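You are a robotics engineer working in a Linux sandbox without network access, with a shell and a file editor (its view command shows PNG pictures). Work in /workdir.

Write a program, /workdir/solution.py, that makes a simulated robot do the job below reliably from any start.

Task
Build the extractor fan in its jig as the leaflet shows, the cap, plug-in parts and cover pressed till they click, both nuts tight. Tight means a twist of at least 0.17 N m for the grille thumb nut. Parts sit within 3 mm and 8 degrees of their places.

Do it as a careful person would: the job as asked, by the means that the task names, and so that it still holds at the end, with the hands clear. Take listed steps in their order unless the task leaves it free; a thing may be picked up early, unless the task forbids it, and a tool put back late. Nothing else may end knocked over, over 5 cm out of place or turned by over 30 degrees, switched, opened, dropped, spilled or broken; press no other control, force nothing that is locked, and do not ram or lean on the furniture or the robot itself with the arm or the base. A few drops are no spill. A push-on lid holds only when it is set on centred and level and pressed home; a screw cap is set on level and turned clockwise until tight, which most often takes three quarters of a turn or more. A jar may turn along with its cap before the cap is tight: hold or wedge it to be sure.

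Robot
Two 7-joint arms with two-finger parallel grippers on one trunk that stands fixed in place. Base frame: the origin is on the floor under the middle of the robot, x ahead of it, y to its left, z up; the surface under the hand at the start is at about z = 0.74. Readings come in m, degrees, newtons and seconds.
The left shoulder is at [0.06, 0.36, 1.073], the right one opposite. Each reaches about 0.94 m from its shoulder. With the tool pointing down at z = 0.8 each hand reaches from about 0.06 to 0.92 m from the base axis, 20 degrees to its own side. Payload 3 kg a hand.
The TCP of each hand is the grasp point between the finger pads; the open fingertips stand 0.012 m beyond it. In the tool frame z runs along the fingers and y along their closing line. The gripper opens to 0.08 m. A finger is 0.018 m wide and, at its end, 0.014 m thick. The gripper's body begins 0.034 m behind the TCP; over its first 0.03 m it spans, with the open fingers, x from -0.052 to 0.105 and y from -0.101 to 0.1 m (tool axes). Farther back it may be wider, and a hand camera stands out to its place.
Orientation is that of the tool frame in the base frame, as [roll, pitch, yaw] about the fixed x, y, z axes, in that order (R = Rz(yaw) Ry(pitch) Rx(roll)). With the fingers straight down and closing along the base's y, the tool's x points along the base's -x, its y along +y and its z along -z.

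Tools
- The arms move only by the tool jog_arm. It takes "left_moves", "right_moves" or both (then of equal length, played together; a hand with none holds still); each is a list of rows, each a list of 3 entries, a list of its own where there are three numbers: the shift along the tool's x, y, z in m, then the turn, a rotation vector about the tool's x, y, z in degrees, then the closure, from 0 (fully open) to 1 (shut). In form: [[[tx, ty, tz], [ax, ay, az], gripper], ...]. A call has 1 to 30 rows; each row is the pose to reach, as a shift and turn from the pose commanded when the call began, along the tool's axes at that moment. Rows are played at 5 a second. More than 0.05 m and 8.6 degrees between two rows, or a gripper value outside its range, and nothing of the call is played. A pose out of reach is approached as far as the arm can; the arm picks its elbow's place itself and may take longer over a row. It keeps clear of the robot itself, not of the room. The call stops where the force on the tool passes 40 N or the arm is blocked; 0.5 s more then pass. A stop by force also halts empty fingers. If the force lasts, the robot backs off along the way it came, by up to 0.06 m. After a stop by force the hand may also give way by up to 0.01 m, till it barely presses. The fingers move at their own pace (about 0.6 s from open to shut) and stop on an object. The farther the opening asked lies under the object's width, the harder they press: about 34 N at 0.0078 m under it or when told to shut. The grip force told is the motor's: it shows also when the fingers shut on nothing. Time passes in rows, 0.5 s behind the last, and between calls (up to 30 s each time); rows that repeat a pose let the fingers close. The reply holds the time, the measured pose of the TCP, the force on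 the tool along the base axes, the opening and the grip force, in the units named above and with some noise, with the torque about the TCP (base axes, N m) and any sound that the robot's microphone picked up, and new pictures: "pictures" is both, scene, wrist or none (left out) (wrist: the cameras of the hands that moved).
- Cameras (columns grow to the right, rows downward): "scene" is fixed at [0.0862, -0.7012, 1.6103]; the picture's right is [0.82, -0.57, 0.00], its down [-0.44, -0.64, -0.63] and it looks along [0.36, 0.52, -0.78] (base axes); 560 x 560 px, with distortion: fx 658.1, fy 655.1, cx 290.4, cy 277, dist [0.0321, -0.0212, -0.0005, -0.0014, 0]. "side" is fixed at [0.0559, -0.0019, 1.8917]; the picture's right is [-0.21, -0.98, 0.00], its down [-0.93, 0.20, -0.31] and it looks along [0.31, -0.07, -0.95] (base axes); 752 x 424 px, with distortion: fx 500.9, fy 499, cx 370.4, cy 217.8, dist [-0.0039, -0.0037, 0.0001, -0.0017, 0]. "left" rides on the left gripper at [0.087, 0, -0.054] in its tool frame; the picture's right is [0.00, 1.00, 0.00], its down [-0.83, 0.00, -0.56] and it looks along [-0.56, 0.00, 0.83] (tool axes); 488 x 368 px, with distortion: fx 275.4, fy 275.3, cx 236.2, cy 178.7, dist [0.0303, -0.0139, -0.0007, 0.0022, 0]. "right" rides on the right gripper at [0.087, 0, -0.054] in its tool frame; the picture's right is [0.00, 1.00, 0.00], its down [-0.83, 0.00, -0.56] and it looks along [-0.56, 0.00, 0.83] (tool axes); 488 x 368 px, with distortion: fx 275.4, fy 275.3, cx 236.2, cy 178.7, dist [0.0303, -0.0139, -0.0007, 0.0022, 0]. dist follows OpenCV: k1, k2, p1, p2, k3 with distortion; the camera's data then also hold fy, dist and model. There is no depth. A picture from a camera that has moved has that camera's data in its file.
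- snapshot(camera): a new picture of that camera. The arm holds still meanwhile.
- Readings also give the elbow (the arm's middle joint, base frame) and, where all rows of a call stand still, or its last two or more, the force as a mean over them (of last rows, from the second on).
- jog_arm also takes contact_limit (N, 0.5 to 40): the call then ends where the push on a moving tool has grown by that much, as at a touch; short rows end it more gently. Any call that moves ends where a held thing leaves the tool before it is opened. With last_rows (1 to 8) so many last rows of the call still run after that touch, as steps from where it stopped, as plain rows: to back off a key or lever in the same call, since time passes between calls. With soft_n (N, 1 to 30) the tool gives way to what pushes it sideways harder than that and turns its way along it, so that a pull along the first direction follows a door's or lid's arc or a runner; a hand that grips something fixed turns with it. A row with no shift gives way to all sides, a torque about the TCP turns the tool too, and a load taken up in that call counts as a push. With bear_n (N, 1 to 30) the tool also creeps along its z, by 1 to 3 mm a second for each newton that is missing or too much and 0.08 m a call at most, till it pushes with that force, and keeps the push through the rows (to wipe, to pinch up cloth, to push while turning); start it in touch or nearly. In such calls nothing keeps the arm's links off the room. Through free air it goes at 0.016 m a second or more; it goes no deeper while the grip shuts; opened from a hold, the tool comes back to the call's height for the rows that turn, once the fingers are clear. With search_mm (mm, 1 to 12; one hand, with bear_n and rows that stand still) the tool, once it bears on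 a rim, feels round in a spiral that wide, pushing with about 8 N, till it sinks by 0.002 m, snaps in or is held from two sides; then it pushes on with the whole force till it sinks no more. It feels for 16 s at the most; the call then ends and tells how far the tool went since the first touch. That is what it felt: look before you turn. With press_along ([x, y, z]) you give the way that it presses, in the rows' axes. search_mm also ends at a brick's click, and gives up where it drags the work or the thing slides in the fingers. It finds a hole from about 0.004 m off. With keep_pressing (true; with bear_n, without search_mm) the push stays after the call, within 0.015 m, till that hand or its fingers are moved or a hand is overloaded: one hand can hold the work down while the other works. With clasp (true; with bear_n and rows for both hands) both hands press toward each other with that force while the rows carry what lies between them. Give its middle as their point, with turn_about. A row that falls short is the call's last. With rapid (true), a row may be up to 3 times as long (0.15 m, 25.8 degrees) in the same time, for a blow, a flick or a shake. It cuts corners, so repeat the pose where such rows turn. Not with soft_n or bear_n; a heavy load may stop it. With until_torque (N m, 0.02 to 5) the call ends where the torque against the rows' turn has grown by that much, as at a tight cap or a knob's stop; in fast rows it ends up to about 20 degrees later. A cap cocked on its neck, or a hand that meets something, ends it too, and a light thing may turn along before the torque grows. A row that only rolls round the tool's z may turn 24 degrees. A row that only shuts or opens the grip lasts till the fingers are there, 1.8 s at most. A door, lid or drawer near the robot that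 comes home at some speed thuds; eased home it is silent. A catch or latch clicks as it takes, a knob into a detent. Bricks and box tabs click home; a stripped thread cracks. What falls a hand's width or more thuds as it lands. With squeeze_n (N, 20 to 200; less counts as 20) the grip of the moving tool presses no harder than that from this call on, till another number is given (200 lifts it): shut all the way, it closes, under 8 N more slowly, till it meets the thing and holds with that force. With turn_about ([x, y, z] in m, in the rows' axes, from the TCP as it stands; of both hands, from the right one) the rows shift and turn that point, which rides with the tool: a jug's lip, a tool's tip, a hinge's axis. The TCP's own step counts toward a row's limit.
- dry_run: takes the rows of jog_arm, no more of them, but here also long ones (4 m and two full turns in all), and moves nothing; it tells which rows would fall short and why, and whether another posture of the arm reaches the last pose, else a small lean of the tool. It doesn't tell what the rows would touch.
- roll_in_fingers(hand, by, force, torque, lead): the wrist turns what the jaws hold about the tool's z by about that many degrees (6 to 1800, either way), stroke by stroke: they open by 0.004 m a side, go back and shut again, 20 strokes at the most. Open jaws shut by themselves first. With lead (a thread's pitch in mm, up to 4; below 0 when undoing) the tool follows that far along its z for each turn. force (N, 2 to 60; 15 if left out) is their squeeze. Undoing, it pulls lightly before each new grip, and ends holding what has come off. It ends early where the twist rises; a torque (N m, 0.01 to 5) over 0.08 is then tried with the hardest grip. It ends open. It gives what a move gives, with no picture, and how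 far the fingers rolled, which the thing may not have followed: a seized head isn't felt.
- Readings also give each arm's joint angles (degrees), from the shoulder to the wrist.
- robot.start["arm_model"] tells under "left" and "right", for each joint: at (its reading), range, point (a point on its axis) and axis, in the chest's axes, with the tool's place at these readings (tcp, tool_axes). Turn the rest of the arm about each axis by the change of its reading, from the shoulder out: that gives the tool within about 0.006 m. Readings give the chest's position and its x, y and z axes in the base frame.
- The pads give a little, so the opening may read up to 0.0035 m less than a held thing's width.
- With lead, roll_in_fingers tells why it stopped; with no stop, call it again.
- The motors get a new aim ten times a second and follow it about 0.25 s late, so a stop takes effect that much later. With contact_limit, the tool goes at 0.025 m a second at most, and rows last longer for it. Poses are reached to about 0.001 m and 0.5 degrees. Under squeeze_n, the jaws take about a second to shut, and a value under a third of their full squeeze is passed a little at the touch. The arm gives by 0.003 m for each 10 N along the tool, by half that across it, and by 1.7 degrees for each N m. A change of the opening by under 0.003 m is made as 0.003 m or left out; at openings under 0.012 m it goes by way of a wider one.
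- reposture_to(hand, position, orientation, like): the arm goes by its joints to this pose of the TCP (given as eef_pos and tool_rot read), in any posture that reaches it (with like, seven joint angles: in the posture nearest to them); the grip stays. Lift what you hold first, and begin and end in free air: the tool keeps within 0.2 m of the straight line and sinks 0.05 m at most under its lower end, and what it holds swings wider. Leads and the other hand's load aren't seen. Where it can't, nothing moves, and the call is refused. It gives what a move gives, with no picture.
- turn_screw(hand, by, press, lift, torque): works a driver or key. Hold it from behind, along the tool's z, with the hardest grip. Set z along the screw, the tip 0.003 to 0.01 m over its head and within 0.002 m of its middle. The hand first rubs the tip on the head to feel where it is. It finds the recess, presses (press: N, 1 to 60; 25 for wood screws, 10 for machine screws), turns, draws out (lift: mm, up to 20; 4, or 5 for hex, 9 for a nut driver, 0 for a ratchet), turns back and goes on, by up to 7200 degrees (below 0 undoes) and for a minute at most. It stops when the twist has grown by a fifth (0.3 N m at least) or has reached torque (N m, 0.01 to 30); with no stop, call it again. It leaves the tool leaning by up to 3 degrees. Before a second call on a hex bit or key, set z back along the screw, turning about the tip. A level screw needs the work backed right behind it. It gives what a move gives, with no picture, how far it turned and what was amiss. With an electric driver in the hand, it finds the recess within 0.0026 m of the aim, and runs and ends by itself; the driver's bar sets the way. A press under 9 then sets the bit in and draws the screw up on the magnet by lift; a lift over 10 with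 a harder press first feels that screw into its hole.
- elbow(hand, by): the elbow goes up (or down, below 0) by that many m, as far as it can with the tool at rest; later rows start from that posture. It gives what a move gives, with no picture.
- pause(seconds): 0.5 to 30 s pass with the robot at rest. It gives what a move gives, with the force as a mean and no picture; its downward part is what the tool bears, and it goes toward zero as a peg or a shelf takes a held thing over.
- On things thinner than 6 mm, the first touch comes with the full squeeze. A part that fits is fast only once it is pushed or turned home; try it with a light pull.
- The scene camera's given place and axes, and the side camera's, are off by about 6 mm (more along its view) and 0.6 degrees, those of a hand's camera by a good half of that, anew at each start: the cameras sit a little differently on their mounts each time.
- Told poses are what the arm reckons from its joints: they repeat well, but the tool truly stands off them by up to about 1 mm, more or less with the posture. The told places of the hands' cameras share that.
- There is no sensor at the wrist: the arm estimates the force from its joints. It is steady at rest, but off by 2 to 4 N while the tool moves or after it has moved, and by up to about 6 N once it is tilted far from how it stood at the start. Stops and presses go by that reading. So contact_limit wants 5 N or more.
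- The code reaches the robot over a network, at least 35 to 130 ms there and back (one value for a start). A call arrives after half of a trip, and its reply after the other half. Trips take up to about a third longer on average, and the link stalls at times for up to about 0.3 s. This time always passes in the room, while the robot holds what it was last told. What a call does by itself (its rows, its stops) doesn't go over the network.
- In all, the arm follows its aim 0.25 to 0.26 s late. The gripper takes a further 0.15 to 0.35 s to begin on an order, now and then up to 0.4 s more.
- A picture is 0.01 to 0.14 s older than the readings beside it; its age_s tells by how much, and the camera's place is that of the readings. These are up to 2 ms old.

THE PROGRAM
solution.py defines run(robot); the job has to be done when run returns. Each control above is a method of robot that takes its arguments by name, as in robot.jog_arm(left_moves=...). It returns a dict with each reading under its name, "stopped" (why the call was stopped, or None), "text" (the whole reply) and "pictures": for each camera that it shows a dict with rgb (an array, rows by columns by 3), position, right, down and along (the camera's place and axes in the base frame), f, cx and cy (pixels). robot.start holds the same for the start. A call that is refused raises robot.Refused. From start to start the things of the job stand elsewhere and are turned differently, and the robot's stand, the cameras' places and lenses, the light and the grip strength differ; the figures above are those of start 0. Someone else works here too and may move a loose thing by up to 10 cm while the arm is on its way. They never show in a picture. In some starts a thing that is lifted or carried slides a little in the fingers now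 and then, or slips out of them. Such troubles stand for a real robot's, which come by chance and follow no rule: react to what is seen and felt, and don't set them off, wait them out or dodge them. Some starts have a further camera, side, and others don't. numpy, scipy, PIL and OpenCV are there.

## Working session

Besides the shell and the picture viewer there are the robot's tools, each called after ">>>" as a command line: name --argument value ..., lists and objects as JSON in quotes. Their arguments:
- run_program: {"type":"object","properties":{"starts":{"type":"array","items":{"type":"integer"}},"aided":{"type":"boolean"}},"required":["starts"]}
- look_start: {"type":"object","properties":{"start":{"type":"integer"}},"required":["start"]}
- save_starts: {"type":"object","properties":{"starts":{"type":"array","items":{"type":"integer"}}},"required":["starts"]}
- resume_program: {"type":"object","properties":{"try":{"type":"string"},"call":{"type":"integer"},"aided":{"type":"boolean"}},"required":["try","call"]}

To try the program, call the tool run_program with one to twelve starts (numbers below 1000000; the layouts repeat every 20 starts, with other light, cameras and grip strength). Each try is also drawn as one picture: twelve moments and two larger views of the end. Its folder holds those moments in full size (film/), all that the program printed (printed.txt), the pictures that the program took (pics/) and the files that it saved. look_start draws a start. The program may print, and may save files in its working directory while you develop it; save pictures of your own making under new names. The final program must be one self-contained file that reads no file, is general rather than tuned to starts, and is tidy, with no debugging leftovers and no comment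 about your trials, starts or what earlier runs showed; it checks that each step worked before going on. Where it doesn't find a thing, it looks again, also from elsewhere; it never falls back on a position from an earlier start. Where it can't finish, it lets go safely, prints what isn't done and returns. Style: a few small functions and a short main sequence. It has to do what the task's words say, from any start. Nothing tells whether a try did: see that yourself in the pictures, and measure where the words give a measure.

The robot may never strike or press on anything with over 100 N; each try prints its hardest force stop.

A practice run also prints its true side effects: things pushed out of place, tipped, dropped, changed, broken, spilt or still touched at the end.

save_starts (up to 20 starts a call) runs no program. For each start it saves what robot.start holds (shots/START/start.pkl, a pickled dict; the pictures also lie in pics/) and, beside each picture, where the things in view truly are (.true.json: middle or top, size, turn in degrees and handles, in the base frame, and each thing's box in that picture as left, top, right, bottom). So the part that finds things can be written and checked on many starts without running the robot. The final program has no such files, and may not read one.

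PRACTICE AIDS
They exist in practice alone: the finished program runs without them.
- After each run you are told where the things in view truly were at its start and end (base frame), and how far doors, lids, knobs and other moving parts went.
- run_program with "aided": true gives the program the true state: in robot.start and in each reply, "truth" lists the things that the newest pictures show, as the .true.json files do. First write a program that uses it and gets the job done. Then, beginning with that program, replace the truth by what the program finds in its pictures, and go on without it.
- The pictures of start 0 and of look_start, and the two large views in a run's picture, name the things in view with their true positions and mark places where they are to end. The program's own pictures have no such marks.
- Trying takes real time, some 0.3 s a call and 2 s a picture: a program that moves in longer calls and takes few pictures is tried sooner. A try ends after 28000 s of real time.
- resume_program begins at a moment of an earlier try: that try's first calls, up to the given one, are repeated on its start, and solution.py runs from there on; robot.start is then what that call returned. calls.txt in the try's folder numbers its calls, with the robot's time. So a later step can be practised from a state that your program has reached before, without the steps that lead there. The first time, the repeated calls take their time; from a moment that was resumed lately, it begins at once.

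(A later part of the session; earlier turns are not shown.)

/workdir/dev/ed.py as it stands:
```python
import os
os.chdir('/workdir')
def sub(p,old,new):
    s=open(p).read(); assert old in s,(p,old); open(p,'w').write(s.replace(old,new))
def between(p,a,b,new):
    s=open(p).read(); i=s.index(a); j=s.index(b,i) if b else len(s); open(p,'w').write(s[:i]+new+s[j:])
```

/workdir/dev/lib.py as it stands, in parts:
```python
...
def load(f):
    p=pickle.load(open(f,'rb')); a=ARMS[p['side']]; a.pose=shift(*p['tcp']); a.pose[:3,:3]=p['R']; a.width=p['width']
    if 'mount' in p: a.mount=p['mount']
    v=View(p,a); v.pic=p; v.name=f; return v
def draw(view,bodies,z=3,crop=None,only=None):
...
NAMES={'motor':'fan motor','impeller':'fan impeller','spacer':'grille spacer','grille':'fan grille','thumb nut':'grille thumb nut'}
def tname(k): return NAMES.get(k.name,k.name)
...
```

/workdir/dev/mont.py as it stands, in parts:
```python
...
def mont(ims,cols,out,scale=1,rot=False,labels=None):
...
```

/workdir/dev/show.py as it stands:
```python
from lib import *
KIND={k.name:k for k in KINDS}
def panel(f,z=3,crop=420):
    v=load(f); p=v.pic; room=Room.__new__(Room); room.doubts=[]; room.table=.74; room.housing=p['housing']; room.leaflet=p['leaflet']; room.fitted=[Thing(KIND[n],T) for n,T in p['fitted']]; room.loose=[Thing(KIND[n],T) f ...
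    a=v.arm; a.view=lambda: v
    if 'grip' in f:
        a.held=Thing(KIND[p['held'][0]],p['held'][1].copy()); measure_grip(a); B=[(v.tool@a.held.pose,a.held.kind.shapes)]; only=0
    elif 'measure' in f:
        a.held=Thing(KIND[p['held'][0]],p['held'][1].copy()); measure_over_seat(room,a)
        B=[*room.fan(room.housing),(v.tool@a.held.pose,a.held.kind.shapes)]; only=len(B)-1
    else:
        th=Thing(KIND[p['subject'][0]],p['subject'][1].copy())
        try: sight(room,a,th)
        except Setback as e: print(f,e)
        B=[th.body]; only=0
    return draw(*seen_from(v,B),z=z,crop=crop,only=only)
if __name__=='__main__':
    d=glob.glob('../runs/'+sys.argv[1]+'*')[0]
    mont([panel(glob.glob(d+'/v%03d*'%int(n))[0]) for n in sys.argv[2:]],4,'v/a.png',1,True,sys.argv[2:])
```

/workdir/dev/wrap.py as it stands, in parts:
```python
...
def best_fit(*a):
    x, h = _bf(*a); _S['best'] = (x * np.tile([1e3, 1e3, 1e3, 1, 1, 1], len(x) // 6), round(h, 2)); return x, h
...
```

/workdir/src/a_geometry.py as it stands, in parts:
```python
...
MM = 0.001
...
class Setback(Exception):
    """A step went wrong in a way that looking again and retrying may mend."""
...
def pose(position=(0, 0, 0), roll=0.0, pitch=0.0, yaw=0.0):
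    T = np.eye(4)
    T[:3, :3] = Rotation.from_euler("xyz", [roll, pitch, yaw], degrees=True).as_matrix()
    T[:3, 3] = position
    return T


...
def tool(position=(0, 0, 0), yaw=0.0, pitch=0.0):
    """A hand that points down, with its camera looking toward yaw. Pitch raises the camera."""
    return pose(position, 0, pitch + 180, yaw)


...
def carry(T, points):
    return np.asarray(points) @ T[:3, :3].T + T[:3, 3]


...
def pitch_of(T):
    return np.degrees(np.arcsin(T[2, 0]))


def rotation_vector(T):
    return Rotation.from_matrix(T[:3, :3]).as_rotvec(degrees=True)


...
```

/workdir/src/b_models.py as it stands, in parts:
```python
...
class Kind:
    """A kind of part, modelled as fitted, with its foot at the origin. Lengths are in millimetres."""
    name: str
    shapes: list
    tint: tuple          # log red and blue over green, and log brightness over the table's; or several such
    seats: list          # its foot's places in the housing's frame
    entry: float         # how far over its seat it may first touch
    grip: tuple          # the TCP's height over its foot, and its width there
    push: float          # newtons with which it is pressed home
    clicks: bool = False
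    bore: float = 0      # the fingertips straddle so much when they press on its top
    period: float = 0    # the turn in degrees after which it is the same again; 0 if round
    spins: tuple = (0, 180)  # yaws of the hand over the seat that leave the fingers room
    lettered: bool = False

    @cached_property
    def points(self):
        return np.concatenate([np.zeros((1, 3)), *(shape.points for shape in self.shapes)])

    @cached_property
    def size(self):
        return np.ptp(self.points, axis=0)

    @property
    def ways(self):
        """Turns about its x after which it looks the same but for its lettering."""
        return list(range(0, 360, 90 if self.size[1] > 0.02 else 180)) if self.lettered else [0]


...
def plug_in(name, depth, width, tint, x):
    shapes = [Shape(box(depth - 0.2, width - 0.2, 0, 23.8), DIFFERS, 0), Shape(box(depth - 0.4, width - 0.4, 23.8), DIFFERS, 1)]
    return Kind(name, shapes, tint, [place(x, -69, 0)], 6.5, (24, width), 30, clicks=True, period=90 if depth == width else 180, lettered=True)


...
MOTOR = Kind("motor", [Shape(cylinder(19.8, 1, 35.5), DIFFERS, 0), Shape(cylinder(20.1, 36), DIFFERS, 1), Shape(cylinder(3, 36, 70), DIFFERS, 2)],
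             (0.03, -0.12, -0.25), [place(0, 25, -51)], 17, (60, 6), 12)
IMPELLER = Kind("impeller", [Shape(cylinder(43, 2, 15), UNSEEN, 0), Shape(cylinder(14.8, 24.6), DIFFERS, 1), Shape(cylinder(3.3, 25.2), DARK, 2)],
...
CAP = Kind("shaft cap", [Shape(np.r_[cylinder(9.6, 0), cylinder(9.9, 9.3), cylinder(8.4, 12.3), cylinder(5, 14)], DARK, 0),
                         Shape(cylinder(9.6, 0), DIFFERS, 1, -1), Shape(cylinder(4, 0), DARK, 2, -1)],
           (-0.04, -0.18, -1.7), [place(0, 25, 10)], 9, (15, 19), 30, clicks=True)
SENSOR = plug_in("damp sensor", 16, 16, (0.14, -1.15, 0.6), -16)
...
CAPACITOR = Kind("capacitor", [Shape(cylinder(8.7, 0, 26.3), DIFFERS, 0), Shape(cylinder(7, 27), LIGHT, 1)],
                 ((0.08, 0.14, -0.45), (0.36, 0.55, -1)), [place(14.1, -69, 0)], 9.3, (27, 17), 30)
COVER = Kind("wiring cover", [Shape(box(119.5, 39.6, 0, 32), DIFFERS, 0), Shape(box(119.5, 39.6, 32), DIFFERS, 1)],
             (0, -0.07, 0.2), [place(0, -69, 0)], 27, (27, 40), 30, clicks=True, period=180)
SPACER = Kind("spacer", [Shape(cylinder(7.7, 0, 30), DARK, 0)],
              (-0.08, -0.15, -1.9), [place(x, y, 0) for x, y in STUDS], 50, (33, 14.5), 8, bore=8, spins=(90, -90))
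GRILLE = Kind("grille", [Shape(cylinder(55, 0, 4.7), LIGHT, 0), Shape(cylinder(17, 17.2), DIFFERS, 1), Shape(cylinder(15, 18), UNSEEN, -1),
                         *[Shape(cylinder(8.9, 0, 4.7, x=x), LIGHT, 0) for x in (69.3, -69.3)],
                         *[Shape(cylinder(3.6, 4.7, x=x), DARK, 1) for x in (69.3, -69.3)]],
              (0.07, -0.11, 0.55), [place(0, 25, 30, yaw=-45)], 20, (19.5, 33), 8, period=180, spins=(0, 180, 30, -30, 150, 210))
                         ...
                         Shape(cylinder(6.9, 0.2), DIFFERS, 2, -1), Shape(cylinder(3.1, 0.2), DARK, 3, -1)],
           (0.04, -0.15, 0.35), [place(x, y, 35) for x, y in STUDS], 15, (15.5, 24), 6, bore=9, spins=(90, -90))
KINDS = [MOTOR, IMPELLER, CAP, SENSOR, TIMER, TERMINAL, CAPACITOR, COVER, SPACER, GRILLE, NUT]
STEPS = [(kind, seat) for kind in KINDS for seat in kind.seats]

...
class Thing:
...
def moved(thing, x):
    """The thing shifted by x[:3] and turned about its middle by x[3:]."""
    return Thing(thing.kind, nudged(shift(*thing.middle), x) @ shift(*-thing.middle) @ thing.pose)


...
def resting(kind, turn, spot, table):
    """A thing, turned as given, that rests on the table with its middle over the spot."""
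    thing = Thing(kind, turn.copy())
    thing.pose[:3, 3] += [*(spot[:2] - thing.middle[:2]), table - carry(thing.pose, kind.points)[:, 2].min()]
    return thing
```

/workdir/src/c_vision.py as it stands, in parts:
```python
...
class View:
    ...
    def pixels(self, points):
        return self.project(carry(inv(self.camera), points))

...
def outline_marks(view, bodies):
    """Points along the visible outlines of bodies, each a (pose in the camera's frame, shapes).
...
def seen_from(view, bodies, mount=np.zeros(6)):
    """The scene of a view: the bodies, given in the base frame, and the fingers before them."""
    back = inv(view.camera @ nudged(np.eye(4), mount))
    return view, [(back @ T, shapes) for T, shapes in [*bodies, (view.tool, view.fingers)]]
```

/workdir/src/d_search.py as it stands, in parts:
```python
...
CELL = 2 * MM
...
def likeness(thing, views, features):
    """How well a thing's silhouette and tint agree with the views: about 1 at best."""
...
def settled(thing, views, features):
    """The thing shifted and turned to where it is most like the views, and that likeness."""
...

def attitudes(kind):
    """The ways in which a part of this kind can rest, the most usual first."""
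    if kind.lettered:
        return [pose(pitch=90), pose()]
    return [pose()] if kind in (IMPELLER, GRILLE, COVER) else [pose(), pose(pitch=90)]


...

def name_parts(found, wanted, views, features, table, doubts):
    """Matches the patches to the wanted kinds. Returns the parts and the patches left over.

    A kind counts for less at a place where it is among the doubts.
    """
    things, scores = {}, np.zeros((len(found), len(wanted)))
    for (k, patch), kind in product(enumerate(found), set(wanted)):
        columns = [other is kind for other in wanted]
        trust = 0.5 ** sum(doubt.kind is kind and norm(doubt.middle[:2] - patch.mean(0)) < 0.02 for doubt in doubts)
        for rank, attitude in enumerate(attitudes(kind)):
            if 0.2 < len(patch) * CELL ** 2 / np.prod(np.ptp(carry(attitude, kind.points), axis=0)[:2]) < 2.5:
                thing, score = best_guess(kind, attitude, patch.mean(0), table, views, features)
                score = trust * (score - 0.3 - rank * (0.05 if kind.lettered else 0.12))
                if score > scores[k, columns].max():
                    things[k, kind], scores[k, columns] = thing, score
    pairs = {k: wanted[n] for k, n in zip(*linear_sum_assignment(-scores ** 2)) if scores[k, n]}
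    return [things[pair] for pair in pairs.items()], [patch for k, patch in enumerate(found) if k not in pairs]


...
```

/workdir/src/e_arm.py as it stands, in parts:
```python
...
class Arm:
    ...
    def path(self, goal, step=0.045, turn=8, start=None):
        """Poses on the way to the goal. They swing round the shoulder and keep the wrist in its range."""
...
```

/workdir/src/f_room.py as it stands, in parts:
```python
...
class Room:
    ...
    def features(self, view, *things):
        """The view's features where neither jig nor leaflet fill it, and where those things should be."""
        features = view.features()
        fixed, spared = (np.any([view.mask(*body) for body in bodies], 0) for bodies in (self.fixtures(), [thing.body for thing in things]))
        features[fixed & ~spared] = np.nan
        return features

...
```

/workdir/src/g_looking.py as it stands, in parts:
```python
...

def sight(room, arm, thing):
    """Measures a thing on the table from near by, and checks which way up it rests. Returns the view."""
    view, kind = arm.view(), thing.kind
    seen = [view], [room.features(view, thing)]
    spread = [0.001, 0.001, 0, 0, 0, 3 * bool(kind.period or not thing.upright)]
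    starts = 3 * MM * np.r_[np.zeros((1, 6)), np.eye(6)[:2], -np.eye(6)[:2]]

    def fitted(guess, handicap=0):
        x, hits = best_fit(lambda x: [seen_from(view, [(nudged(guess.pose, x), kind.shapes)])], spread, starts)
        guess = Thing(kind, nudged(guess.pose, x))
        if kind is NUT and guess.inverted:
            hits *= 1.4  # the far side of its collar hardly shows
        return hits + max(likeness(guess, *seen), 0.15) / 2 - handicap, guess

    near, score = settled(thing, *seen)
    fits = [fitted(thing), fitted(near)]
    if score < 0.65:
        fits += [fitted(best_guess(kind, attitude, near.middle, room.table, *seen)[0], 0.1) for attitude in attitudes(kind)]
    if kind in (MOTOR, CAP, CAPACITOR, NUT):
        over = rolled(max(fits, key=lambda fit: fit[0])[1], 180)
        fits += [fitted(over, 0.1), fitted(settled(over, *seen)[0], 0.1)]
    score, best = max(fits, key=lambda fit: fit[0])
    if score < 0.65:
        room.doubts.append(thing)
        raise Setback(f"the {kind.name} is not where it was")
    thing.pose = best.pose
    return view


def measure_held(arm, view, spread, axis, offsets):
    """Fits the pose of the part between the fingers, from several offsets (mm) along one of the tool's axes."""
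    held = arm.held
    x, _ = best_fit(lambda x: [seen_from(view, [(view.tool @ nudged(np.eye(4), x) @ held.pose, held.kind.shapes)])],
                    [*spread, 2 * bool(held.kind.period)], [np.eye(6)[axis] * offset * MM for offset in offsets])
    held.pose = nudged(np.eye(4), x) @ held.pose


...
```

```bash
cd /workdir/dev; cat > d26.py <<'E'
from show import *
R=pickle.load(open('v/hyp.pkl','rb'))
def right(r,h):
    if NAMES.get(h['kind'],h['kind'])!=r['true']: return False
    tu=np.cos(np.radians(r['tilt'])); up=h['up']
    if h['kind']=='spacer': tu,up=abs(tu),abs(up)
    return abs(tu-up)<.5 and h['err']<4
R=[r for r in R if r['far']<15]
def ev(rule,show=False):
    bad=0;marg=[]
    for r in R:
        S=np.array([rule(r,h) for h in r['H']]); ok=np.array([right(r,h) for h in r['H']])
        m=(S[ok].max() if ok.any() else -9)-(S[~ok].max() if (~ok).any() else -9)
        marg.append(m); bad+=m<0
        if show and m<show:
            f=lambda h:'%s/%s up%.0f h%.2f n%.1f L%.2f e%.1f'%(h['kind'][:6],h['tag'],h['up'],h['h'],h['n'],h['L'],h['err'])
            print(r['f'],r['kind'][:6],r['true'][-6:],r['tilt'],'up0 %.0f m %.2f'%(r['up0'],m),'| OK',f(r['H'][np.argmax(S-99*~ok)]),'| BAD',f(r['H'][np.argmax(S-99*ok)]))
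    return bad,np.sort(marg)[:12]
if __name__=='__main__':
  hc=lambda h:0 if h['tag'] in('asis','near') else 1
  for name,rule in {
    'old':lambda r,h:h['h']+max(h['L'],.15)/2-.1*hc(h),
    'old0':lambda r,h:h['h']+max(h['L'],.15)/2,
    'sum.5':lambda r,h:(h['h']-.5)*h['n']+max(h['L'],.15)/2-.1*hc(h),
    'sum.4':lambda r,h:(h['h']-.4)*h['n']+max(h['L'],.15)/2-.1*hc(h),
    'sum.6':lambda r,h:(h['h']-.6)*h['n']+max(h['L'],.15)/2-.1*hc(h),
    'sqrt.4':lambda r,h:(h['h']-.4)*h['n']**.5+max(h['L'],.15)/2-.1*hc(h),
    'sqrt.5':lambda r,h:(h['h']-.5)*h['n']**.5+max(h['L'],.15)/2-.1*hc(h),
    'sqrt.5/4':lambda r,h:(h['h']-.5)*h['n']**.5+max(h['L'],.15)/4-.1*hc(h),
    }.items(): print(name,len(R),*ev(rule))
  ev(lambda r,h:(h['h']-.5)*h['n']**.5+max(h['L'],.15)/2,.08)
E
python d26.py
```

```text
old 192 3 [-9.67 -0.11 -0.01  0.04  0.05  0.06  0.08  0.1   0.11  0.11  0.13  0.13]
old0 192 3 [-9.77 -0.11 -0.11  0.01  0.02  0.03  0.04  0.06  0.06  0.06  0.07  0.08]
sum.5 192 1 [-9.17  0.05  0.06  0.09  0.11  0.12  0.12  0.13  0.16  0.16  0.17  0.18]
sum.4 192 3 [-9.27 -0.06 -0.03  0.    0.02  0.05  0.05  0.05  0.06  0.06  0.07  0.07]
sum.6 192 1 [-9.07  0.05  0.06  0.11  0.13  0.13  0.14  0.16  0.19  0.19  0.21  0.21]
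sqrt.4 192 1 [-9.27  0.02  0.05  0.06  0.11  0.12  0.13  0.13  0.16  0.19  0.2   0.2 ]
sqrt.5 192 1 [-9.17  0.04  0.05  0.06  0.06  0.11  0.13  0.13  0.16  0.16  0.19  0.21]
sqrt.5/4 192 1 [-9.06  0.05  0.06  0.09  0.09  0.11  0.13  0.14  0.17  0.17  0.19  0.21]
027_start121/v073_ shaft  spacer 0 up0 0 m 0.06 | OK spacer/att0 up1 h0.72 n1.0 L0.35 e1.3 | BAD shaft /att2 up0 h0.61 n1.0 L0.46 e4.2
027_start122/v060_ shaft  ft cap 0 up0 1 m 0.03 | OK shaft /near up1 h1.00 n1.0 L0.89 e0.7 | BAD shaft /att2 up0 h0.98 n1.0 L0.87 e4.3
027_start122/v199_ thumb  mb nut 0 up0 1 m -0.05 | OK thumb /att0 up1 h0.62 n2.5 L0.11 e2.5 | BAD thumb /att up-1 h0.52 n3.2 L0.56 e21.6
027_start124/v046_ shaft  ft cap 0 up0 1 m 0.06 | OK shaft /asis up1 h0.87 n1.0 L0.73 e0.9 | BAD shaft /att2 up0 h0.79 n1.0 L0.76 e6.2
027_start125/v075_ shaft  ft cap 180 up0 1 m 0.06 | OK shaft /att up-1 h0.80 n2.5 L0.84 e0.7 | BAD shaft /sweep up0 h0.91 n1.0 L0.84 e1.6
027_start126/v105_ capaci acitor 0 up0 1 m 0.06 | OK capaci/near up1 h0.62 n2.0 L0.30 e1.4 | BAD capaci/att0 up-1 h0.60 n1.0 L0.31 e1.7
027_start127/v137_ capaci acitor 90 up0 1 m -9.27 | OK capaci/att0 up-1 h0.54 n1.0 L0.47 e5.2 | BAD capaci/att0 up-1 h0.54 n1.0 L0.47 e5.2
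```

```bash
cd /workdir/dev; cat > /tmp/t.py <<'E'
from d26 import *
for r in R:
    if '127/v137' in r['f']:
        for h in r['H']: print(h['tag'],'up%.0f h%.2f n%.1f L%.2f e%.1f'%(h['up'],h['h'],h['n'],h['L'],h['err']))
rule=lambda r,h:(h['h']-.55)*h['n']+max(h['L'],.15)/2
for k in ('shaft cap','capacitor','thumb nut','spacer','motor'):
    print(k,np.sort([max([rule(r,h) for h in r['H'] if right(r,h)] or [-9]) for r in R if r['kind']==k])[:14])
print([(r['f'],r['kind'],round(max(rule(r,h) for h in r['H']),2)) for r in pickle.load(open('v/hyp.pkl','rb')) if r['far']>=15])
ev(lambda r,h:rule(r,h)-.1*(h['tag'] not in('asis','near')),.16)
E
PYTHONPATH=. python /tmp/t.py
```

```text
Traceback (most recent call last):
  File "/tmp/t.py", line 1, in <module>
    from d26 import *
  File "/workdir/dev/d26.py", line 1, in <module>
    from show import *
  File "/workdir/dev/show.py", line 1, in <module>
    from lib import *
  File "/workdir/dev/lib.py", line 2, in <module>
    for f in sorted(glob.glob('/workdir/src/[a-y]_*.py')): exec(compile(open(f).read(),f,'exec'))
                                                           ~~~~^^^^^^^^^^^^^^^^^^^^^^^^^^^^^^^^^^
  File "/workdir/src/a_geometry.py", line 14, in <module>
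    import cv2
ModuleNotFoundError: No module named 'cv2'
```

```bash
cd /workdir/dev; cp /tmp/t.py t.py; python t.py
```

```text
asis up1 h0.32 n2.0 L0.48 e5.0
near up1 h0.41 n2.0 L0.43 e7.1
att up1 h0.31 n2.0 L0.55 e6.6
att0 up1 h0.33 n2.0 L0.48 e5.1
sweep up0 h0.37 n1.0 L0.43 e7.4
att up0 h0.35 n1.0 L0.43 e7.4
att2 up0 h0.37 n1.0 L0.44 e7.5
over up-0 h0.30 n1.6 L0.42 e7.8
att up-1 h0.49 n1.0 L0.52 e5.4
att0 up-1 h0.54 n1.0 L0.47 e5.2
shaft cap [0.28 0.35 0.35 0.6  0.63 0.67 0.68 0.72 0.72 0.75 0.76 0.77 0.8  0.83]
capacitor [-9.    0.3   0.44  0.46  0.48  0.53  0.56  0.58  0.72  0.74  0.74  0.75  0.76  0.77]
thumb nut [0.25 0.39 0.7  0.88 1.02 1.05 1.06 1.13 1.13 1.13 1.14 1.15 1.18 1.19]
spacer [0.5  0.55 0.7  0.7  0.75 0.77 0.79 0.8  0.8  0.8  0.81 0.81 0.81 0.81]
motor [0.38 0.59 0.82 0.82 0.91 0.94 0.96 0.98 1.06 1.09 1.09 1.11 1.11 1.12]
[('026_start112/v025_', 'motor', np.float64(-0.86)), ('026_start114/v085_', 'thumb nut', np.float64(-0.6)), ('026_start117/v031_', 'shaft cap', np.float64(-0.37)), ('027_start120/v061_', 'shaft cap', np.float64(-0.47)), ('027_start122/v040_', 'motor', np.float64(-0.87)), ('027_start122/v200_', 'thumb nut', np.float64(-0.09)), ('027_start126/v121_', 'capacitor', np.float64(-0.47)), ('027_start126/v148_', 'capacitor', np.float64(-0.47)), ('027_start126/v162_', 'capacitor', np.float64(0.57))]
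027_start121/v073_ shaft  spacer 0 up0 0 m 0.06 | OK spacer/att0 up1 h0.72 n1.0 L0.35 e1.3 | BAD shaft /att2 up0 h0.61 n1.0 L0.46 e4.2
027_start122/v060_ shaft  ft cap 0 up0 1 m 0.13 | OK shaft /near up1 h1.00 n1.0 L0.89 e0.7 | BAD shaft /att2 up0 h0.98 n1.0 L0.87 e4.3
027_start122/v075_ shaft  ft cap 90 up0 1 m 0.05 | OK shaft /over up-0 h0.61 n1.0 L0.58 e2.5 | BAD shaft /near up1 h0.46 n1.0 L0.57 e2.9
027_start122/v199_ thumb  mb nut 0 up0 1 m 0.15 | OK thumb /asis up1 h0.62 n2.5 L0.10 e2.4 | BAD thumb /att up-1 h0.52 n3.2 L0.56 e21.6
027_start126/v120_ capaci acitor 90 up0 0 m 0.11 | OK capaci/asis up0 h0.69 n1.0 L0.63 e2.1 | BAD capaci/near up0 h0.61 n1.0 L0.56 e4.7
027_start126/v161_ capaci acitor 90 up0 0 m 0.13 | OK capaci/asis up0 h0.72 n1.0 L0.55 e0.6 | BAD capaci/near up0 h0.64 n1.0 L0.45 e5.3
027_start127/v137_ capaci acitor 90 up0 1 m -9.12 | OK capaci/att0 up-1 h0.54 n1.0 L0.47 e5.2 | BAD capaci/att0 up-1 h0.54 n1.0 L0.47 e5.2
```

```bash
cd /workdir/dev; cat > t.py <<'E'
from d26 import *
r=[r for r in R if '127/v137' in r['f']][0]
v=load(glob.glob('../runs/027_start127/v137*')[0]); print(pitch_of(v.tool),v.tool[:3,3],[t for t in v.pic['truth'] if t['name']=='capacitor'])
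out=[draw(*seen_from(v,[Thing(CAPACITOR,r['H'][k]['pose']).body]),z=4,crop=400,only=0) for k in (0,4)]
F=v.features(); c=v.pixels(Thing(CAPACITOR,r['H'][0]['pose']).middle)
out.append(cv2.resize(cv2.getRectSubPix(np.dstack([np.nan_to_num(F[...,0],nan=.5)*255]*3).astype('u1'),(100,100),tuple(map(float,c))),None,fx=4,fy=4))
out.append(cv2.resize(v.pic['rgb'],(530,400)))
mont(out,4,'v/a.png',1,True,list('abcd'))
E
python t.py
```

```text
45.00000000000001 [ 0.29 -0.45  0.81] [{'name': 'capacitor', 'centre': [0.284, -0.443, 0.749], 'size': [0.018, 0.018, 0.027], 'yaw': 170.0, 'tilt': 90, 'foot_top_z': [0.738, 0.76]}]
```

View /workdir/dev/v/a.png

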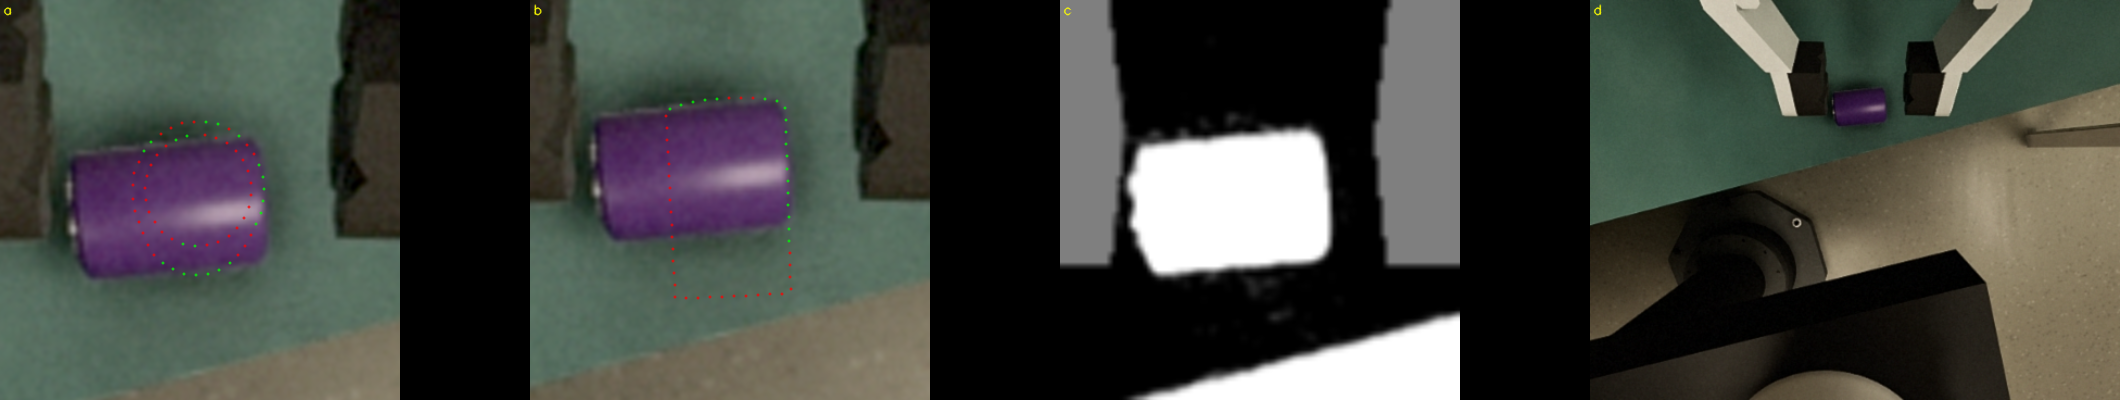

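```bash
cd /workdir; cat > /tmp/e.py <<'E'
import sys; sys.path.insert(0,'/workdir/dev')
from ed import *
m='src/b_models.py'
sub(m,'''    lettered: bool = False

''','''    rests: tuple = (0,)  # pitches at which it can rest on the table, the most usual first
    lettered: bool = False

''')
sub(m,'''30, clicks=True, period=90 if depth == width else 180, lettered=True)''','''30,
                clicks=True, period=90 if depth == width else 180, rests=(90, 0), lettered=True)''')
sub(m,'17, (60, 6), 12)','17, (60, 6), 12, rests=(0, 90))')
sub(m,'9, (15, 19), 30, clicks=True)','9, (15, 19), 30, clicks=True, rests=(0, 90, 180))')
sub(m,'9.3, (27, 17), 30)','9.3, (27, 17), 30, rests=(0, 90, 180))')
sub(m,'8, bore=8, spins=(90, -90))','8, bore=8, spins=(90, -90), rests=(0, 90))')
sub(m,'6, bore=9, spins=(90, -90))','6, bore=9, spins=(90, -90), rests=(0, 90, 180))')
sub(m,'''STEPS = [''','''LOOKALIKES = {CAP: [SPACER], SPACER: [CAP]}
STEPS = [''')
d='src/d_search.py'
s=open(d).read()
a=s.index('def attitudes(kind):'); b=s.index('def name_parts(')
s=s[:a]+'''def guesses(kind, pitch, spot, table, step):
    """Things of that kind that rest at the spot with that pitch, turned by steps."""
    turns = range(0, 180 if kind.period else 360 if pitch == 90 else 1, step)
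    return [resting(kind, pose(pitch=pitch, yaw=yaw), spot, table) for yaw in turns]


def best_guess(kind, pitch, spot, table, views, features):
    """The likeliest thing of that kind and pitch near the spot, and its likeness."""
    things = guesses(kind, pitch, spot, table, 5 if kind in (GRILLE, COVER) else 15)
    score, thing = max(((likeness(thing, views, features), thing) for thing in things), key=lambda r: r[0])
    return settled(thing, views, features) if score > 0.15 else (thing, score)


'''+s[b:]
open(d,'w').write(s)
sub(d,'''        for rank, attitude in enumerate(attitudes(kind)):
            if 0.2 < len(patch) * CELL ** 2 / np.prod(np.ptp(carry(attitude, kind.points), axis=0)[:2]) < 2.5:
                thing, score = best_guess(kind, attitude, patch.mean(0), table, views, features)
''','''        for rank, pitch in enumerate(kind.rests[:2]):
            if 0.2 < len(patch) * CELL ** 2 / np.prod(np.ptp(carry(pose(pitch=pitch), kind.points), axis=0)[:2]) < 2.5:
                thing, score = best_guess(kind, pitch, patch.mean(0), table, views, features)
''')
g='src/g_looking.py'
s=open(g).read()
a=s.index('def sight('); b=s.index('def measure_held(')
s=s[:a]+'''def outlined(guess, view, features):
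    """How strongly the view bears a guess out once its outlines are fitted, and the guess as fitted."""
    starts = 3 * MM * np.r_[np.zeros((1, 6)), np.eye(6)[:2], -np.eye(6)[:2]]
    x, hits = best_fit(lambda x: [seen_from(view, [moved(guess, x).body])], [0.001, 0.001, 0, 0, 0, 3 * guess.directed], starts)
    thing = moved(guess, x)
    pieces = outline_marks(*seen_from(view, [thing.body]))[:, 7].sum() / 25
    return (hits - 0.55) * max(pieces, 1) + max(likeness(thing, [view], [features]), 0.15) / 2, thing


def sight(room, arm, thing):
    """Measures a thing on the table from near by, and checks what it is and which way up it rests. Returns the view."""
    view, kind = arm.view(), thing.kind
    features = room.features(view, thing)
    near, score = settled(thing, [view], [features])
    fits = [outlined(guess, view, features) for guess in (thing, near)]
    if score < 0.65 or not kind.period:
        others = [guess for other in [kind, *LOOKALIKES.get(kind, [])] for pitch in other.rests
                  for guess in guesses(other, pitch, thing.middle, room.table, 30)]
        others += [settled(guess, [view], [features])[0] for guess in others]
        fits += [(score - 0.1, guess) for score, guess in (outlined(guess, view, features) for guess in others)]
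    score, best = max(fits, key=lambda fit: fit[0])
    if score < 0.1 or best.kind is not kind:
        room.doubts.append(thing)
        raise Setback(f"the {kind.name} is not where it was")
    thing.pose = best.pose
    return view


'''+s[b:]
open(g,'w').write(s)
E
python /tmp/e.py; cd dev; cat > d14.py <<'E'
from show import *
import multiprocessing as mp, lib
cv2.setNumThreads(1)
G=sight.__globals__
def one(f):
    v=load(f); p=v.pic; room=Room.__new__(Room); room.doubts=[]; room.table=.74; room.housing=p['housing']; room.leaflet=p['leaflet']; room.fitted=[Thing(KIND[n],T) for n,T in p['fitted']]
    a=v.arm; a.view=lambda: v
    th=Thing(KIND[p['subject'][0]],p['subject'][1].copy()); th.pose=resting(th.kind,th.pose,th.middle,.74).pose; P0=th.pose.copy(); m0=th.middle
    H=[]
    fo=G['outlined']
    def spy(*a):
        r=fo(*a); H.append(r); return r
    G['outlined']=spy; t0=time.time()
    try: sight(room,a,th); ok=True
    except Setback: ok=False
    G['outlined']=fo
    c=[t for t in p['truth'] or [] if t['name']==tname(th.kind)]
    t=min(c,key=lambda t:norm(th.middle-t['centre'])) if c else None
    err=norm((th.middle-t['centre'])[:2])*1e3 if t else -1
    S=np.array([s for s,_ in H]); S[2:]-=.1; b=H[S.argmax()][1]
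    diff=np.array([g.kind is not b.kind or g.pose[:3,2]@b.pose[:3,2]<.7 for _,g in H])
    return dict(f=f[8:26],kind=th.kind.name,ok=ok,err=err,S=S.max(),margin=S.max()-(S[diff].max() if diff.any() else -1),turn=norm(rotation_vector(th.pose@inv(P0))),up0=P0[2,2],up=th.pose[2,2],tilt=t and t['tilt'],t=time.time()-t0,bk=b.kind.name,lettered=th.kind.lettered)
if __name__=='__main__':
    fs=[f for a in sys.argv[1:] for f in sorted(glob.glob('../runs/%s*/v*sight.pkl'%a))]
    with mp.Pool(2) as p: R=p.map(one,fs)
    pickle.dump(R,open('v/sights.pkl','wb'))
    for r in R:
        wrong=r['tilt'] is not None and not r['lettered'] and r['kind']!='spacer' and abs(np.cos(np.radians(r['tilt']))-r['up'])>.5
        if not r['ok'] or r['err']>3 or r['S']<.35 or r['turn']>15 or (r['margin']<.08 and r['kind']!='spacer') or wrong:
            print(r['f'][:3]+r['f'][9:],r['kind'][:7],'' if r['ok'] else 'NO '+r['bk'][:7],'err %.1f S %.2f m %.2f turn %.0f'%(r['err'],r['S'],r['margin'],r['turn']),'up %.0f>%.0f'%(r['up0'],r['up']),r['tilt'],'WRONG'*bool(wrong))
    print(len(R),np.mean([r['t'] for r in R]),max(r['t'] for r in R))
E
time OMP_NUM_THREADS=1 python d14.py 026 027
```

```text
026112/v025_ motor NO motor err 85.5 S -1.12 m 0.00 turn 0 up 1>1 0 
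026112/v044_ shaft c  err 0.5 S 0.28 m 0.22 turn 0 up 1>1 0 
026112/v057_ timer m  err 2.8 S 0.33 m 1.33 turn 3 up -0>-0 90 
026112/v060_ timer m  err 2.4 S 0.26 m 0.16 turn 1 up 0>0 90 
026112/v065_ termina  err 0.9 S 0.31 m 1.31 turn 3 up -0>-0 90 
026112/v069_ termina  err 2.2 S 0.28 m 0.00 turn 93 up 0>0 90 
026113/v046_ timer m NO timer m err 80.6 S -0.29 m 0.02 turn 0 up -0>-0 90 
026113/v063_ timer m  err 3.3 S 0.66 m 0.55 turn 0 up -0>-0 90 
026113/v069_ termina  err 0.6 S 0.31 m 1.31 turn 0 up -0>-0 90 
026114/v048_ timer m NO timer m err 0.4 S 0.05 m 0.25 turn 0 up 1>1 0 
026114/v085_ thumb n NO thumb n err 68.0 S -0.23 m 0.21 turn 0 up 1>1 0 
026117/v031_ shaft c NO shaft c err 69.2 S -0.41 m 0.06 turn 0 up 1>1 0 
026118/v059_ termina  err 1.2 S 0.35 m 1.35 turn 1 up -0>-0 90 
026119/v039_ timer m NO timer m err 93.8 S -0.47 m 0.28 turn 0 up 0>0 90 
026119/v057_ termina  err 3.7 S 0.68 m 1.68 turn 0 up -0>-0 90 
026119/v059_ termina  err 3.7 S 0.30 m 1.30 turn 0 up -0>-0 90 
026119/v060_ termina  err 3.0 S 0.67 m 1.67 turn 0 up 0>0 90 
026119/v062_ termina  err 2.1 S 0.23 m 1.23 turn 0 up -0>-0 90 
026119/v063_ termina  err 3.1 S 0.70 m 1.70 turn 1 up -0>-0 90 
026119/v065_ termina  err 3.6 S 0.44 m 1.44 turn 1 up 0>0 90 
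026119/v076_ wiring   err 3.1 S 0.64 m 1.64 turn 0 up 1>1 0 
027120/v061_ shaft c NO shaft c err 77.8 S -0.48 m 0.00 turn 0 up 1>1 0 
027120/v079_ damp se  err 0.7 S 0.73 m 0.49 turn 164 up -0>0 90 
027120/v124_ termina  err 2.9 S 0.86 m 0.71 turn 117 up 0>1 0 
027120/v143_ capacit  err 0.7 S 0.65 m 0.30 turn 179 up 0>0 90 
027121/v073_ shaft c NO spacer err 364.2 S 0.25 m 0.06 turn 0 up 0>0 171 WRONG
027121/v074_ shaft c NO spacer err 362.8 S 0.77 m 0.51 turn 0 up 0>0 171 WRONG
027121/v099_ shaft c NO spacer err 364.3 S 0.78 m 0.53 turn 0 up 0>0 171 WRONG
027121/v100_ shaft c NO spacer err 367.2 S 0.62 m 0.42 turn 0 up 0>0 171 WRONG
027121/v101_ shaft c NO spacer err 365.5 S 0.66 m 0.39 turn 0 up -0>-0 171 WRONG
027121/v102_ shaft c NO spacer err 363.1 S 0.73 m 0.35 turn 0 up -0>-0 171 WRONG
027121/v148_ wiring   err 1.8 S 0.17 m 1.17 turn 0 up 1>1 0 
027121/v151_ wiring   err 1.1 S 0.33 m 1.33 turn 8 up 1>1 0 
027121/v205_ thumb n  err 1.4 S 0.33 m 0.41 turn 0 up 1>1 0 
027122/v040_ motor NO motor err 55.6 S -0.42 m 0.47 turn 0 up 1>1 0 
027122/v053_ motor  err 0.5 S 0.32 m 0.61 turn 0 up 1>1 0 
027122/v056_ impelle  err 0.4 S 0.34 m 1.34 turn 0 up 1>1 0 
027122/v075_ shaft c  err 2.9 S 0.20 m 0.05 turn 0 up 1>1 90 WRONG
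027122/v088_ shaft c NO spacer err 444.5 S 0.76 m 0.33 turn 0 up 1>1 90 WRONG
027122/v091_ damp se  err 3.3 S 0.99 m 1.99 turn 7 up -0>-0 90 
027122/v132_ timer m  err 4.0 S 0.79 m 1.79 turn 1 up -0>-0 90 
027122/v142_ termina  err 1.9 S 0.34 m 0.17 turn 0 up -0>-0 90 
027122/v145_ termina  err 2.3 S 0.13 m 1.13 turn 0 up 0>0 90 
027122/v146_ termina NO termina err 4.4 S 0.06 m 0.01 turn 0 up -0>-0 90 
027122/v199_ thumb n  err 2.4 S 0.24 m 0.35 turn 0 up 1>1 0 
027122/v200_ thumb n NO thumb n err 19.4 S -0.16 m 0.08 turn 0 up -1>-1 0 WRONG
027123/v063_ shaft c  err 0.9 S 0.78 m 0.24 turn 149 up 1>0 90 
027123/v136_ timer m  err 0.4 S 0.83 m 0.64 turn 175 up 1>1 0 
027124/v112_ termina  err 1.9 S 0.61 m 0.29 turn 93 up 0>0 90 
027124/v133_ capacit  err 2.6 S 0.45 m 0.43 turn 166 up 0>0 90 
027125/v061_ shaft c  err -1.0 S 0.17 m 0.07 turn 0 up 1>1 None 
027125/v075_ shaft c  err 0.7 S 0.98 m 0.28 turn 180 up 1>-1 180 
027125/v089_ shaft c  err 1.2 S 0.62 m 0.44 turn 180 up 1>-1 180 
027125/v106_ shaft c  err -1.0 S 1.11 m 0.36 turn 180 up 1>-1 None 
027125/v107_ shaft c  err -1.0 S 1.00 m 0.60 turn 180 up -1>-1 None 
027125/v121_ timer m  err 0.6 S 0.81 m 0.25 turn 179 up -0>0 90 
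027125/v141_ timer m  err 0.6 S 0.67 m 0.64 turn 120 up 0>1 0 
027125/v146_ termina  err 1.1 S 0.56 m 0.01 turn 88 up 0>0 90 
027125/v148_ termina  err 0.2 S 0.63 m 0.02 turn 91 up 0>0 90 
027125/v152_ termina  err 0.9 S 0.58 m 0.01 turn 92 up -0>0 90 
027125/v153_ termina  err 1.2 S 0.32 m 1.32 turn 1 up 0>0 90 
027125/v174_ capacit  err 1.5 S 0.79 m 0.01 turn 121 up 1>0 90 
027125/v223_ capacit  err 1.3 S 0.46 m 0.27 turn 123 up 1>0 90 
027126/v081_ termina  err 1.8 S 0.23 m 1.23 turn 1 up -0>-0 90 
027126/v084_ termina  err 0.5 S 0.32 m 1.32 turn 1 up -0>-0 90 
027126/v105_ capacit  err 1.4 S 0.30 m 0.19 turn 0 up 1>1 0 
027126/v120_ capacit  err 2.1 S 0.46 m 0.07 turn 2 up 0>0 90 
027126/v121_ capacit NO capacit err 73.7 S -0.48 m 0.10 turn 0 up 0>0 90 
027126/v134_ capacit  err 1.0 S 0.67 m 0.14 turn 178 up 0>0 90 
027126/v147_ capacit  err 1.5 S 0.48 m 0.05 turn 2 up 0>0 90 
027126/v148_ capacit NO capacit err 38.1 S -0.48 m 0.08 turn 0 up 0>0 90 
027126/v162_ capacit  err 0.7 S 1.03 m 0.47 turn 177 up 0>0 90 
027126/v175_ capacit  err 1.2 S 1.11 m 0.38 turn 180 up 0>0 90 
027126/v177_ capacit  err 1.7 S 0.65 m 0.41 turn 156 up -0>0 90 
027127/v137_ capacit  err 1.5 S 0.67 m 0.02 turn 125 up 1>0 90 
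490 0.8942269315524977 2.349428653717041
real	3m53.378s
user	7m15.512s
sys	0m1.269s
```

```bash
cd /workdir; grep -h "HOME" runs/02[2-7]*/log.txt | awk '{$1="";print}' | sort | uniq -c; grep -n -A22 "FETCHED shaft cap err \[ 7.9" runs/027_start123/log.txt | cut -c1-230 | cut -c1-130,170-230; grep -h "GRIP.*shaft cap" runs/02[5-7]*/log.txt | awk '{for(i=1;i<=NF;i++) if($i=="hit") printf "%s(%s) ",$(i+1),$NF}'
```

```text
     17  HOME capacitor clicked False
      2  HOME damp sensor clicked False
     20  HOME damp sensor clicked True
     19  HOME grille clicked False
     24  HOME impeller clicked False
     24  HOME motor clicked False
      2  HOME shaft cap clicked False
     21  HOME shaft cap clicked True
     38  HOME spacer clicked False
     19  HOME terminal block clicked True
     34  HOME thumb nut clicked False
      1  HOME timer module clicked False
     20  HOME timer module clicked True
     19  HOME wiring cover clicked True
271: 429.3 FETCHED shaft cap err [ 7.9 -0.4 -3.2] yaw -130.0 tilt 90
272- 430.5    . l follow<go<route              [629.6 246.3 866.1] [179.8, -0.1, 179.6] w20.2 F [2.3, 1.0, -2.2] miss [-0.3  0.3 -
273- 432.3    . l follow<route<set_in          [440.5 124.6 866.9] [-180.0, 0.0, 179.8] w20.2 F [1.7, 2.0, -0.1] miss [-0.9  0.1  
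274- 433.2    . l follow<go<route              [441.7 124.6 859. ] [180.0, -0.1, 179.4] w20.2 F [1.2, 1.5, -0.8] miss [0.3 0.1 0.2
275- 434.0    . l stay<view<measure_over_seat  [441.7 124.7 858.9] [180.0, -0.1, 179.3] w20.2 F [1.3, 1.5, -0.9] miss [0.2 0.2 0.1
276- 434.0 HAND v065 shaft cap housing [-0.83  0.38  0.06  0.15] held [ 0.02  0.07 -2.24 -0.01  0.01  0.  ] hits 0.92 0.5 err [ 7.
277- 435.3    . l follow<go<set_in             [440.9 125.  849.7] [180.0, -0.1, 179.9] w20.2 F [2.2, 1.3, -2.1] miss [0.4 0.2 0.1
278- 436.6    . l feel<set_in<set_in           [440.9 125.2 845.7] [180.0, -0.1, 179.8] w20.2 F [-0.3, 2.1, -1.6] miss [ 0.4  0.4 topped in row 4 (left hand): the force on the tool changed by
279- 438.4    . l stay<bear<set_in             [440.8 123.9 835. ] [180.0, -0.2, 179.8] w13.7 F [1.9, 2.3, 1.1] miss [  0.3  -0.9 stopped in row 7 (left hand): the force on the tool passed it
280- 440.6    . l stay<bear<set_in             [441.2 123.2 834.9] [180.0, -0.1, 179.8] w13.5 F [-7.1, 6.2, 29.6] miss [ 0.4 -0.7 
281- 442.8    . l stay<ease_off<set_in         [441.  123.7 835.1] [180.0, -0.1, 179.8] w13.5 F [2.4, 2.5, 1.8] miss [ 0.2 -0.2  0
282- 444.3    . l stay<set_fingers<let_go      [441.1 124.4 834.5] [180.0, -0.1, 179.8] w21.4 F [3.7, 2.3, -1.9] miss [ 0.3  0.5 -
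283- 445.3    . l follow<go<press_home         [441.1 124.2 860.1] [180.0, -0.1, 179.8] w21.4 F [2.8, 2.8, -0.6] miss [ 0.3  0.3 -
284- 446.9    . l stay<set_fingers<press_home  [441.1 124.3 860. ] [180.0, -0.1, 179.9] w0.0 F [2.7, 2.7, -0.6] miss [ 0.2  0.3 -0
285- 447.6    . l follow<go<press_home         [444.7 124.8 858. ] [180.0, -0.1, 179.9] w0.0 F [1.3, 2.2, -1.0] miss [ 0.  -0.1 -0
286- 449.1    . l feel<press_home<press_home   [445.3 125.  852.6] [-179.9, 0.0, 179.9] w0.0 F [-0.2, 2.4, -2.4] miss [0.6 0.1 8. ed in row 5 (left hand): the force on the tool changed by as 
287- 451.3    . l stay<bear<press_home         [445.9 124.4 843.2] [-179.7, 0.4, 179.9] w0.0 F [-6.8, 6.5, 30.6] miss [ 1.2 -0.5 -
288- 453.4    . l stay<bear<press_home         [446.  124.4 843.2] [-179.7, 0.3, 179.9] w0.0 F [-6.4, 6.2, 28.5] miss [ 1.3 -0.5 -
289- 455.6    . l stay<ease_off<shove          [445.7 124.5 843.3] [-179.9, 0.1, 179.9] w0.0 F [1.5, 1.9, 1.3] miss [ 1.  -0.4 -9.
290- 458.1    . l shove<press_home<press_home  [446.6 124.4 843.5] [-179.7, 0.4, 179.9] w0.2 F [1.7, 1.4, 3.5] miss [ 1.9 -0.5 20.ped in row 10 (left hand): the force on the tool passed its l
291- 460.3    . l stay<ease_off<press_home     [446.7 124.4 843.5] [-179.7, 0.5, 179.9] w0.2 F [1.9, 2.0, 2.2] miss [0.1 0.  0. ] 
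292- 461.3    . l follow<go<press_home         [445.1 125.2 867.6] [-180.0, 0.0, 179.9] w0.0 F [1.2, 1.5, -2.0] miss [ 0.4  0.3 -1
293- 461.3 HOME shaft cap clicked False
0.56(0) 0.69(0) 0.03(0) 0.48(0) 0.61(0) 0.66(0) 0.71(0) 0.56(0) 1.0(0) 0.48(0) 0.55(0) 0.7(0) 0.85(0) 0.41(0) 0.97(0) 0.5(90) 0.34(0) 0.31(90) 0.48(0) 0.48(0) 0.47(0) 0.17(180) 0.35(180) 0.57(180) 0.81(85) 0.41(0) 0.52(0) 0.58(0) 0.68(0) 0.72(0) 
```

```bash
cd /workdir; grep -E "HOME (damp sensor|timer module) clicked False" runs/02[2-7]*/log.txt; for f in $(grep -lE "HOME (damp sensor|timer module) clicked False" runs/02[2-7]*/log.txt); do echo $f; grep -E -B22 "HOME (damp sensor|timer module) clicked False" $f | grep -E "HAND|bear|shove|feel" | sed -E 's/q \[[^]]*\]//; s/miss \[[^]]*\]//' | cut -c1-190; done
```

```text
runs/024_start31/log.txt: 787.7 HOME timer module clicked False
runs/024_start41/log.txt: 289.5 HOME damp sensor clicked False
runs/027_start122/log.txt: 858.5 HOME damp sensor clicked False
runs/024_start31/log.txt
 756.6 HAND v096 timer module housing [-0.54  0.35  0.14 -0.33] held [-0.02 -0.06  0.24  0.01 -2.9   0.19] hits 0.88 0.94 err [1.1 0.4 0.4] yaw -90.0 tilt 0
 759.0    . r feel<set_in                  [448.4 -68.1 845.6] [179.8, -3.0, -180.0] w23.2 F [-0.8, -0.8, 0.6]   stopped in row 4 (right hand): the force on the tool changed by as much as wa
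 761.2    . r stay<bear<set_in             [450.3 -67.9 843.7] [179.8, -2.8, -179.9] w23.2 F [-2.5, -8.2, 31.7]   
 763.5    . r stay<bear<set_in             [450.4 -67.8 843.7] [179.8, -2.8, -179.8] w23.2 F [-0.5, -5.4, 30.9]   
 765.7    . r stay<ease_off<shove          [449.  -69.1 844. ] [179.8, -3.0, -179.6] w23.2 F [-0.3, -0.7, -0.1]   
 768.5    . r shove<set_in                 [454.1 -68.7 836.3] [179.7, -3.0, -179.6] w23.7 F [6.4, -9.1, 33.5]   
 777.8    . r feel<press_home<press_home   [450.5 -68.5 850.5] [180.0, -0.3, -179.7] w0.0 F [1.0, 0.6, 0.0]   stopped in row 5 (right hand): the force on the tool changed by as much as was a
 780.0    . r stay<bear<press_home         [451.5 -68.4 850.4] [-180.0, 0.5, -179.8] w0.0 F [-3.3, -6.5, 31.4]   
 782.2    . r stay<ease_off<shove          [449.9 -68.7 850.7] [180.0, -0.1, -179.7] w0.0 F [0.6, -0.6, 2.1]   
 784.5    . r shove<press_home<press_home  [455.3 -69.5 850.9] [-179.9, 1.0, -179.9] w1.9 F [-0.4, 0.4, -0.2]   stopped in row 9 (right hand): the force on the tool passed its limit at 47 N 
runs/024_start41/log.txt
 260.6 HAND v036 damp sensor housing [ 0.41  2.01 -0.63  0.42] held [ 0.12  0.02  0.15 -0.    2.13 -0.14] hits 0.99 0.75 err [-2.6  0.   0.9] yaw -179.0 tilt 0
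 263.1    . r feel<set_in                  [ 581.1 -119.3  846. ] [179.9, 2.2, -178.6] w15.1 F [-1.6, -0.2, 0.9]   stopped in row 4 (right hand): the force on the tool changed by as much as 
 265.3    . r stay<bear<set_in             [ 582.  -118.5  845.7] [179.7, 2.7, -178.7] w15.1 F [-10.6, -5.3, 29.8]   
 267.4    . r stay<ease_off<shove          [ 581.4 -119.5  845.9] [179.9, 2.2, -178.6] w15.1 F [-1.3, -1.0, 0.4]   
 270.2    . r shove<set_in                 [ 581.5 -118.7  833.5] [179.9, 2.3, -178.6] w16.2 F [-3.2, -1.9, 15.7]   
 278.9    . r feel<press_home<press_home   [ 579.4 -118.6  850.6] [179.9, -0.1, -178.6] w0.0 F [-0.1, -0.2, 3.5]   stopped in row 5 (right hand): the force on the tool changed by as much as 
 281.1    . r stay<bear<press_home         [ 579.4 -118.6  850.5] [179.8, -0.1, -178.6] w0.0 F [-10.4, -5.5, 30.9]   
 283.3    . r stay<ease_off<shove          [ 579.1 -118.8  852.5] [179.9, 0.0, -178.6] w0.0 F [-0.6, -0.3, 1.8]   
 286.4    . r shove<press_home<press_home  [ 579.9 -118.   850.5] [179.8, -0.3, -178.6] w10.0 F [-0.3, 0.3, 4.0]   stopped in row 11 (right hand): the force on the tool passed its limit at 4
runs/027_start122/log.txt
 803.1    . r feel<set_in<set_in           [474.8 -19.8 844.4] [180.0, 1.3, -179.6] w15.1 F [1.2, 2.7, 0.1]   stopped in row 4 (right hand): the force on the tool changed by as much as was a
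 805.3    . r stay<bear<set_in             [476.4 -19.3 843.7] [180.0, 1.7, -179.5] w15.4 F [-2.9, -4.9, 29.1]   
 807.5    . r stay<bear<set_in             [477.8 -19.3 842.4] [179.9, 1.9, -179.5] w15.1 F [0.6, -4.1, 29.3]   
 809.8    . r stay<bear<set_in             [478.3 -19.2 842. ] [179.9, 1.9, -179.5] w15.1 F [0.7, -4.0, 29.1]   
 833.5    . r stay<ease_off<shove          [476.7 -20.5 841.9] [-179.7, -1.5, -177.8] w15.1 F [0.1, 12.2, -0.5]   
 836.8    . r shove<set_in<set_in          [479.8 -20.4 839. ] [-179.8, -1.6, -177.8] w15.4 F [1.1, 0.4, 1.8]   stopped in row 11 (right hand): the force on the tool passed its limit at 41 N
 845.8    . r feel<press_home<press_home   [478.5 -19.5 851.1] [179.9, -0.2, -177.9] w0.0 F [0.0, 2.6, 0.5]   stopped in row 5 (right hand): the force on the tool changed by as much as was a
 848.0    . r stay<bear<press_home         [484.2 -19.3 850.5] [179.7, 1.1, -178.1] w0.0 F [5.7, -3.2, 29.9]   
 850.2    . r stay<bear<press_home         [484.3 -19.1 850.4] [179.7, 1.1, -178.1] w0.0 F [6.1, -2.6, 29.7]   
 852.4    . r stay<ease_off<shove          [478.8 -20.  851.1] [180.0, 0.1, -177.9] w0.0 F [2.0, 1.3, 0.0]   
 855.2    . r shove<press_home<press_home  [486.5 -19.2 849.3] [179.6, 1.6, -178.2] w0.0 F [10.5, -4.8, 33.2]   
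```

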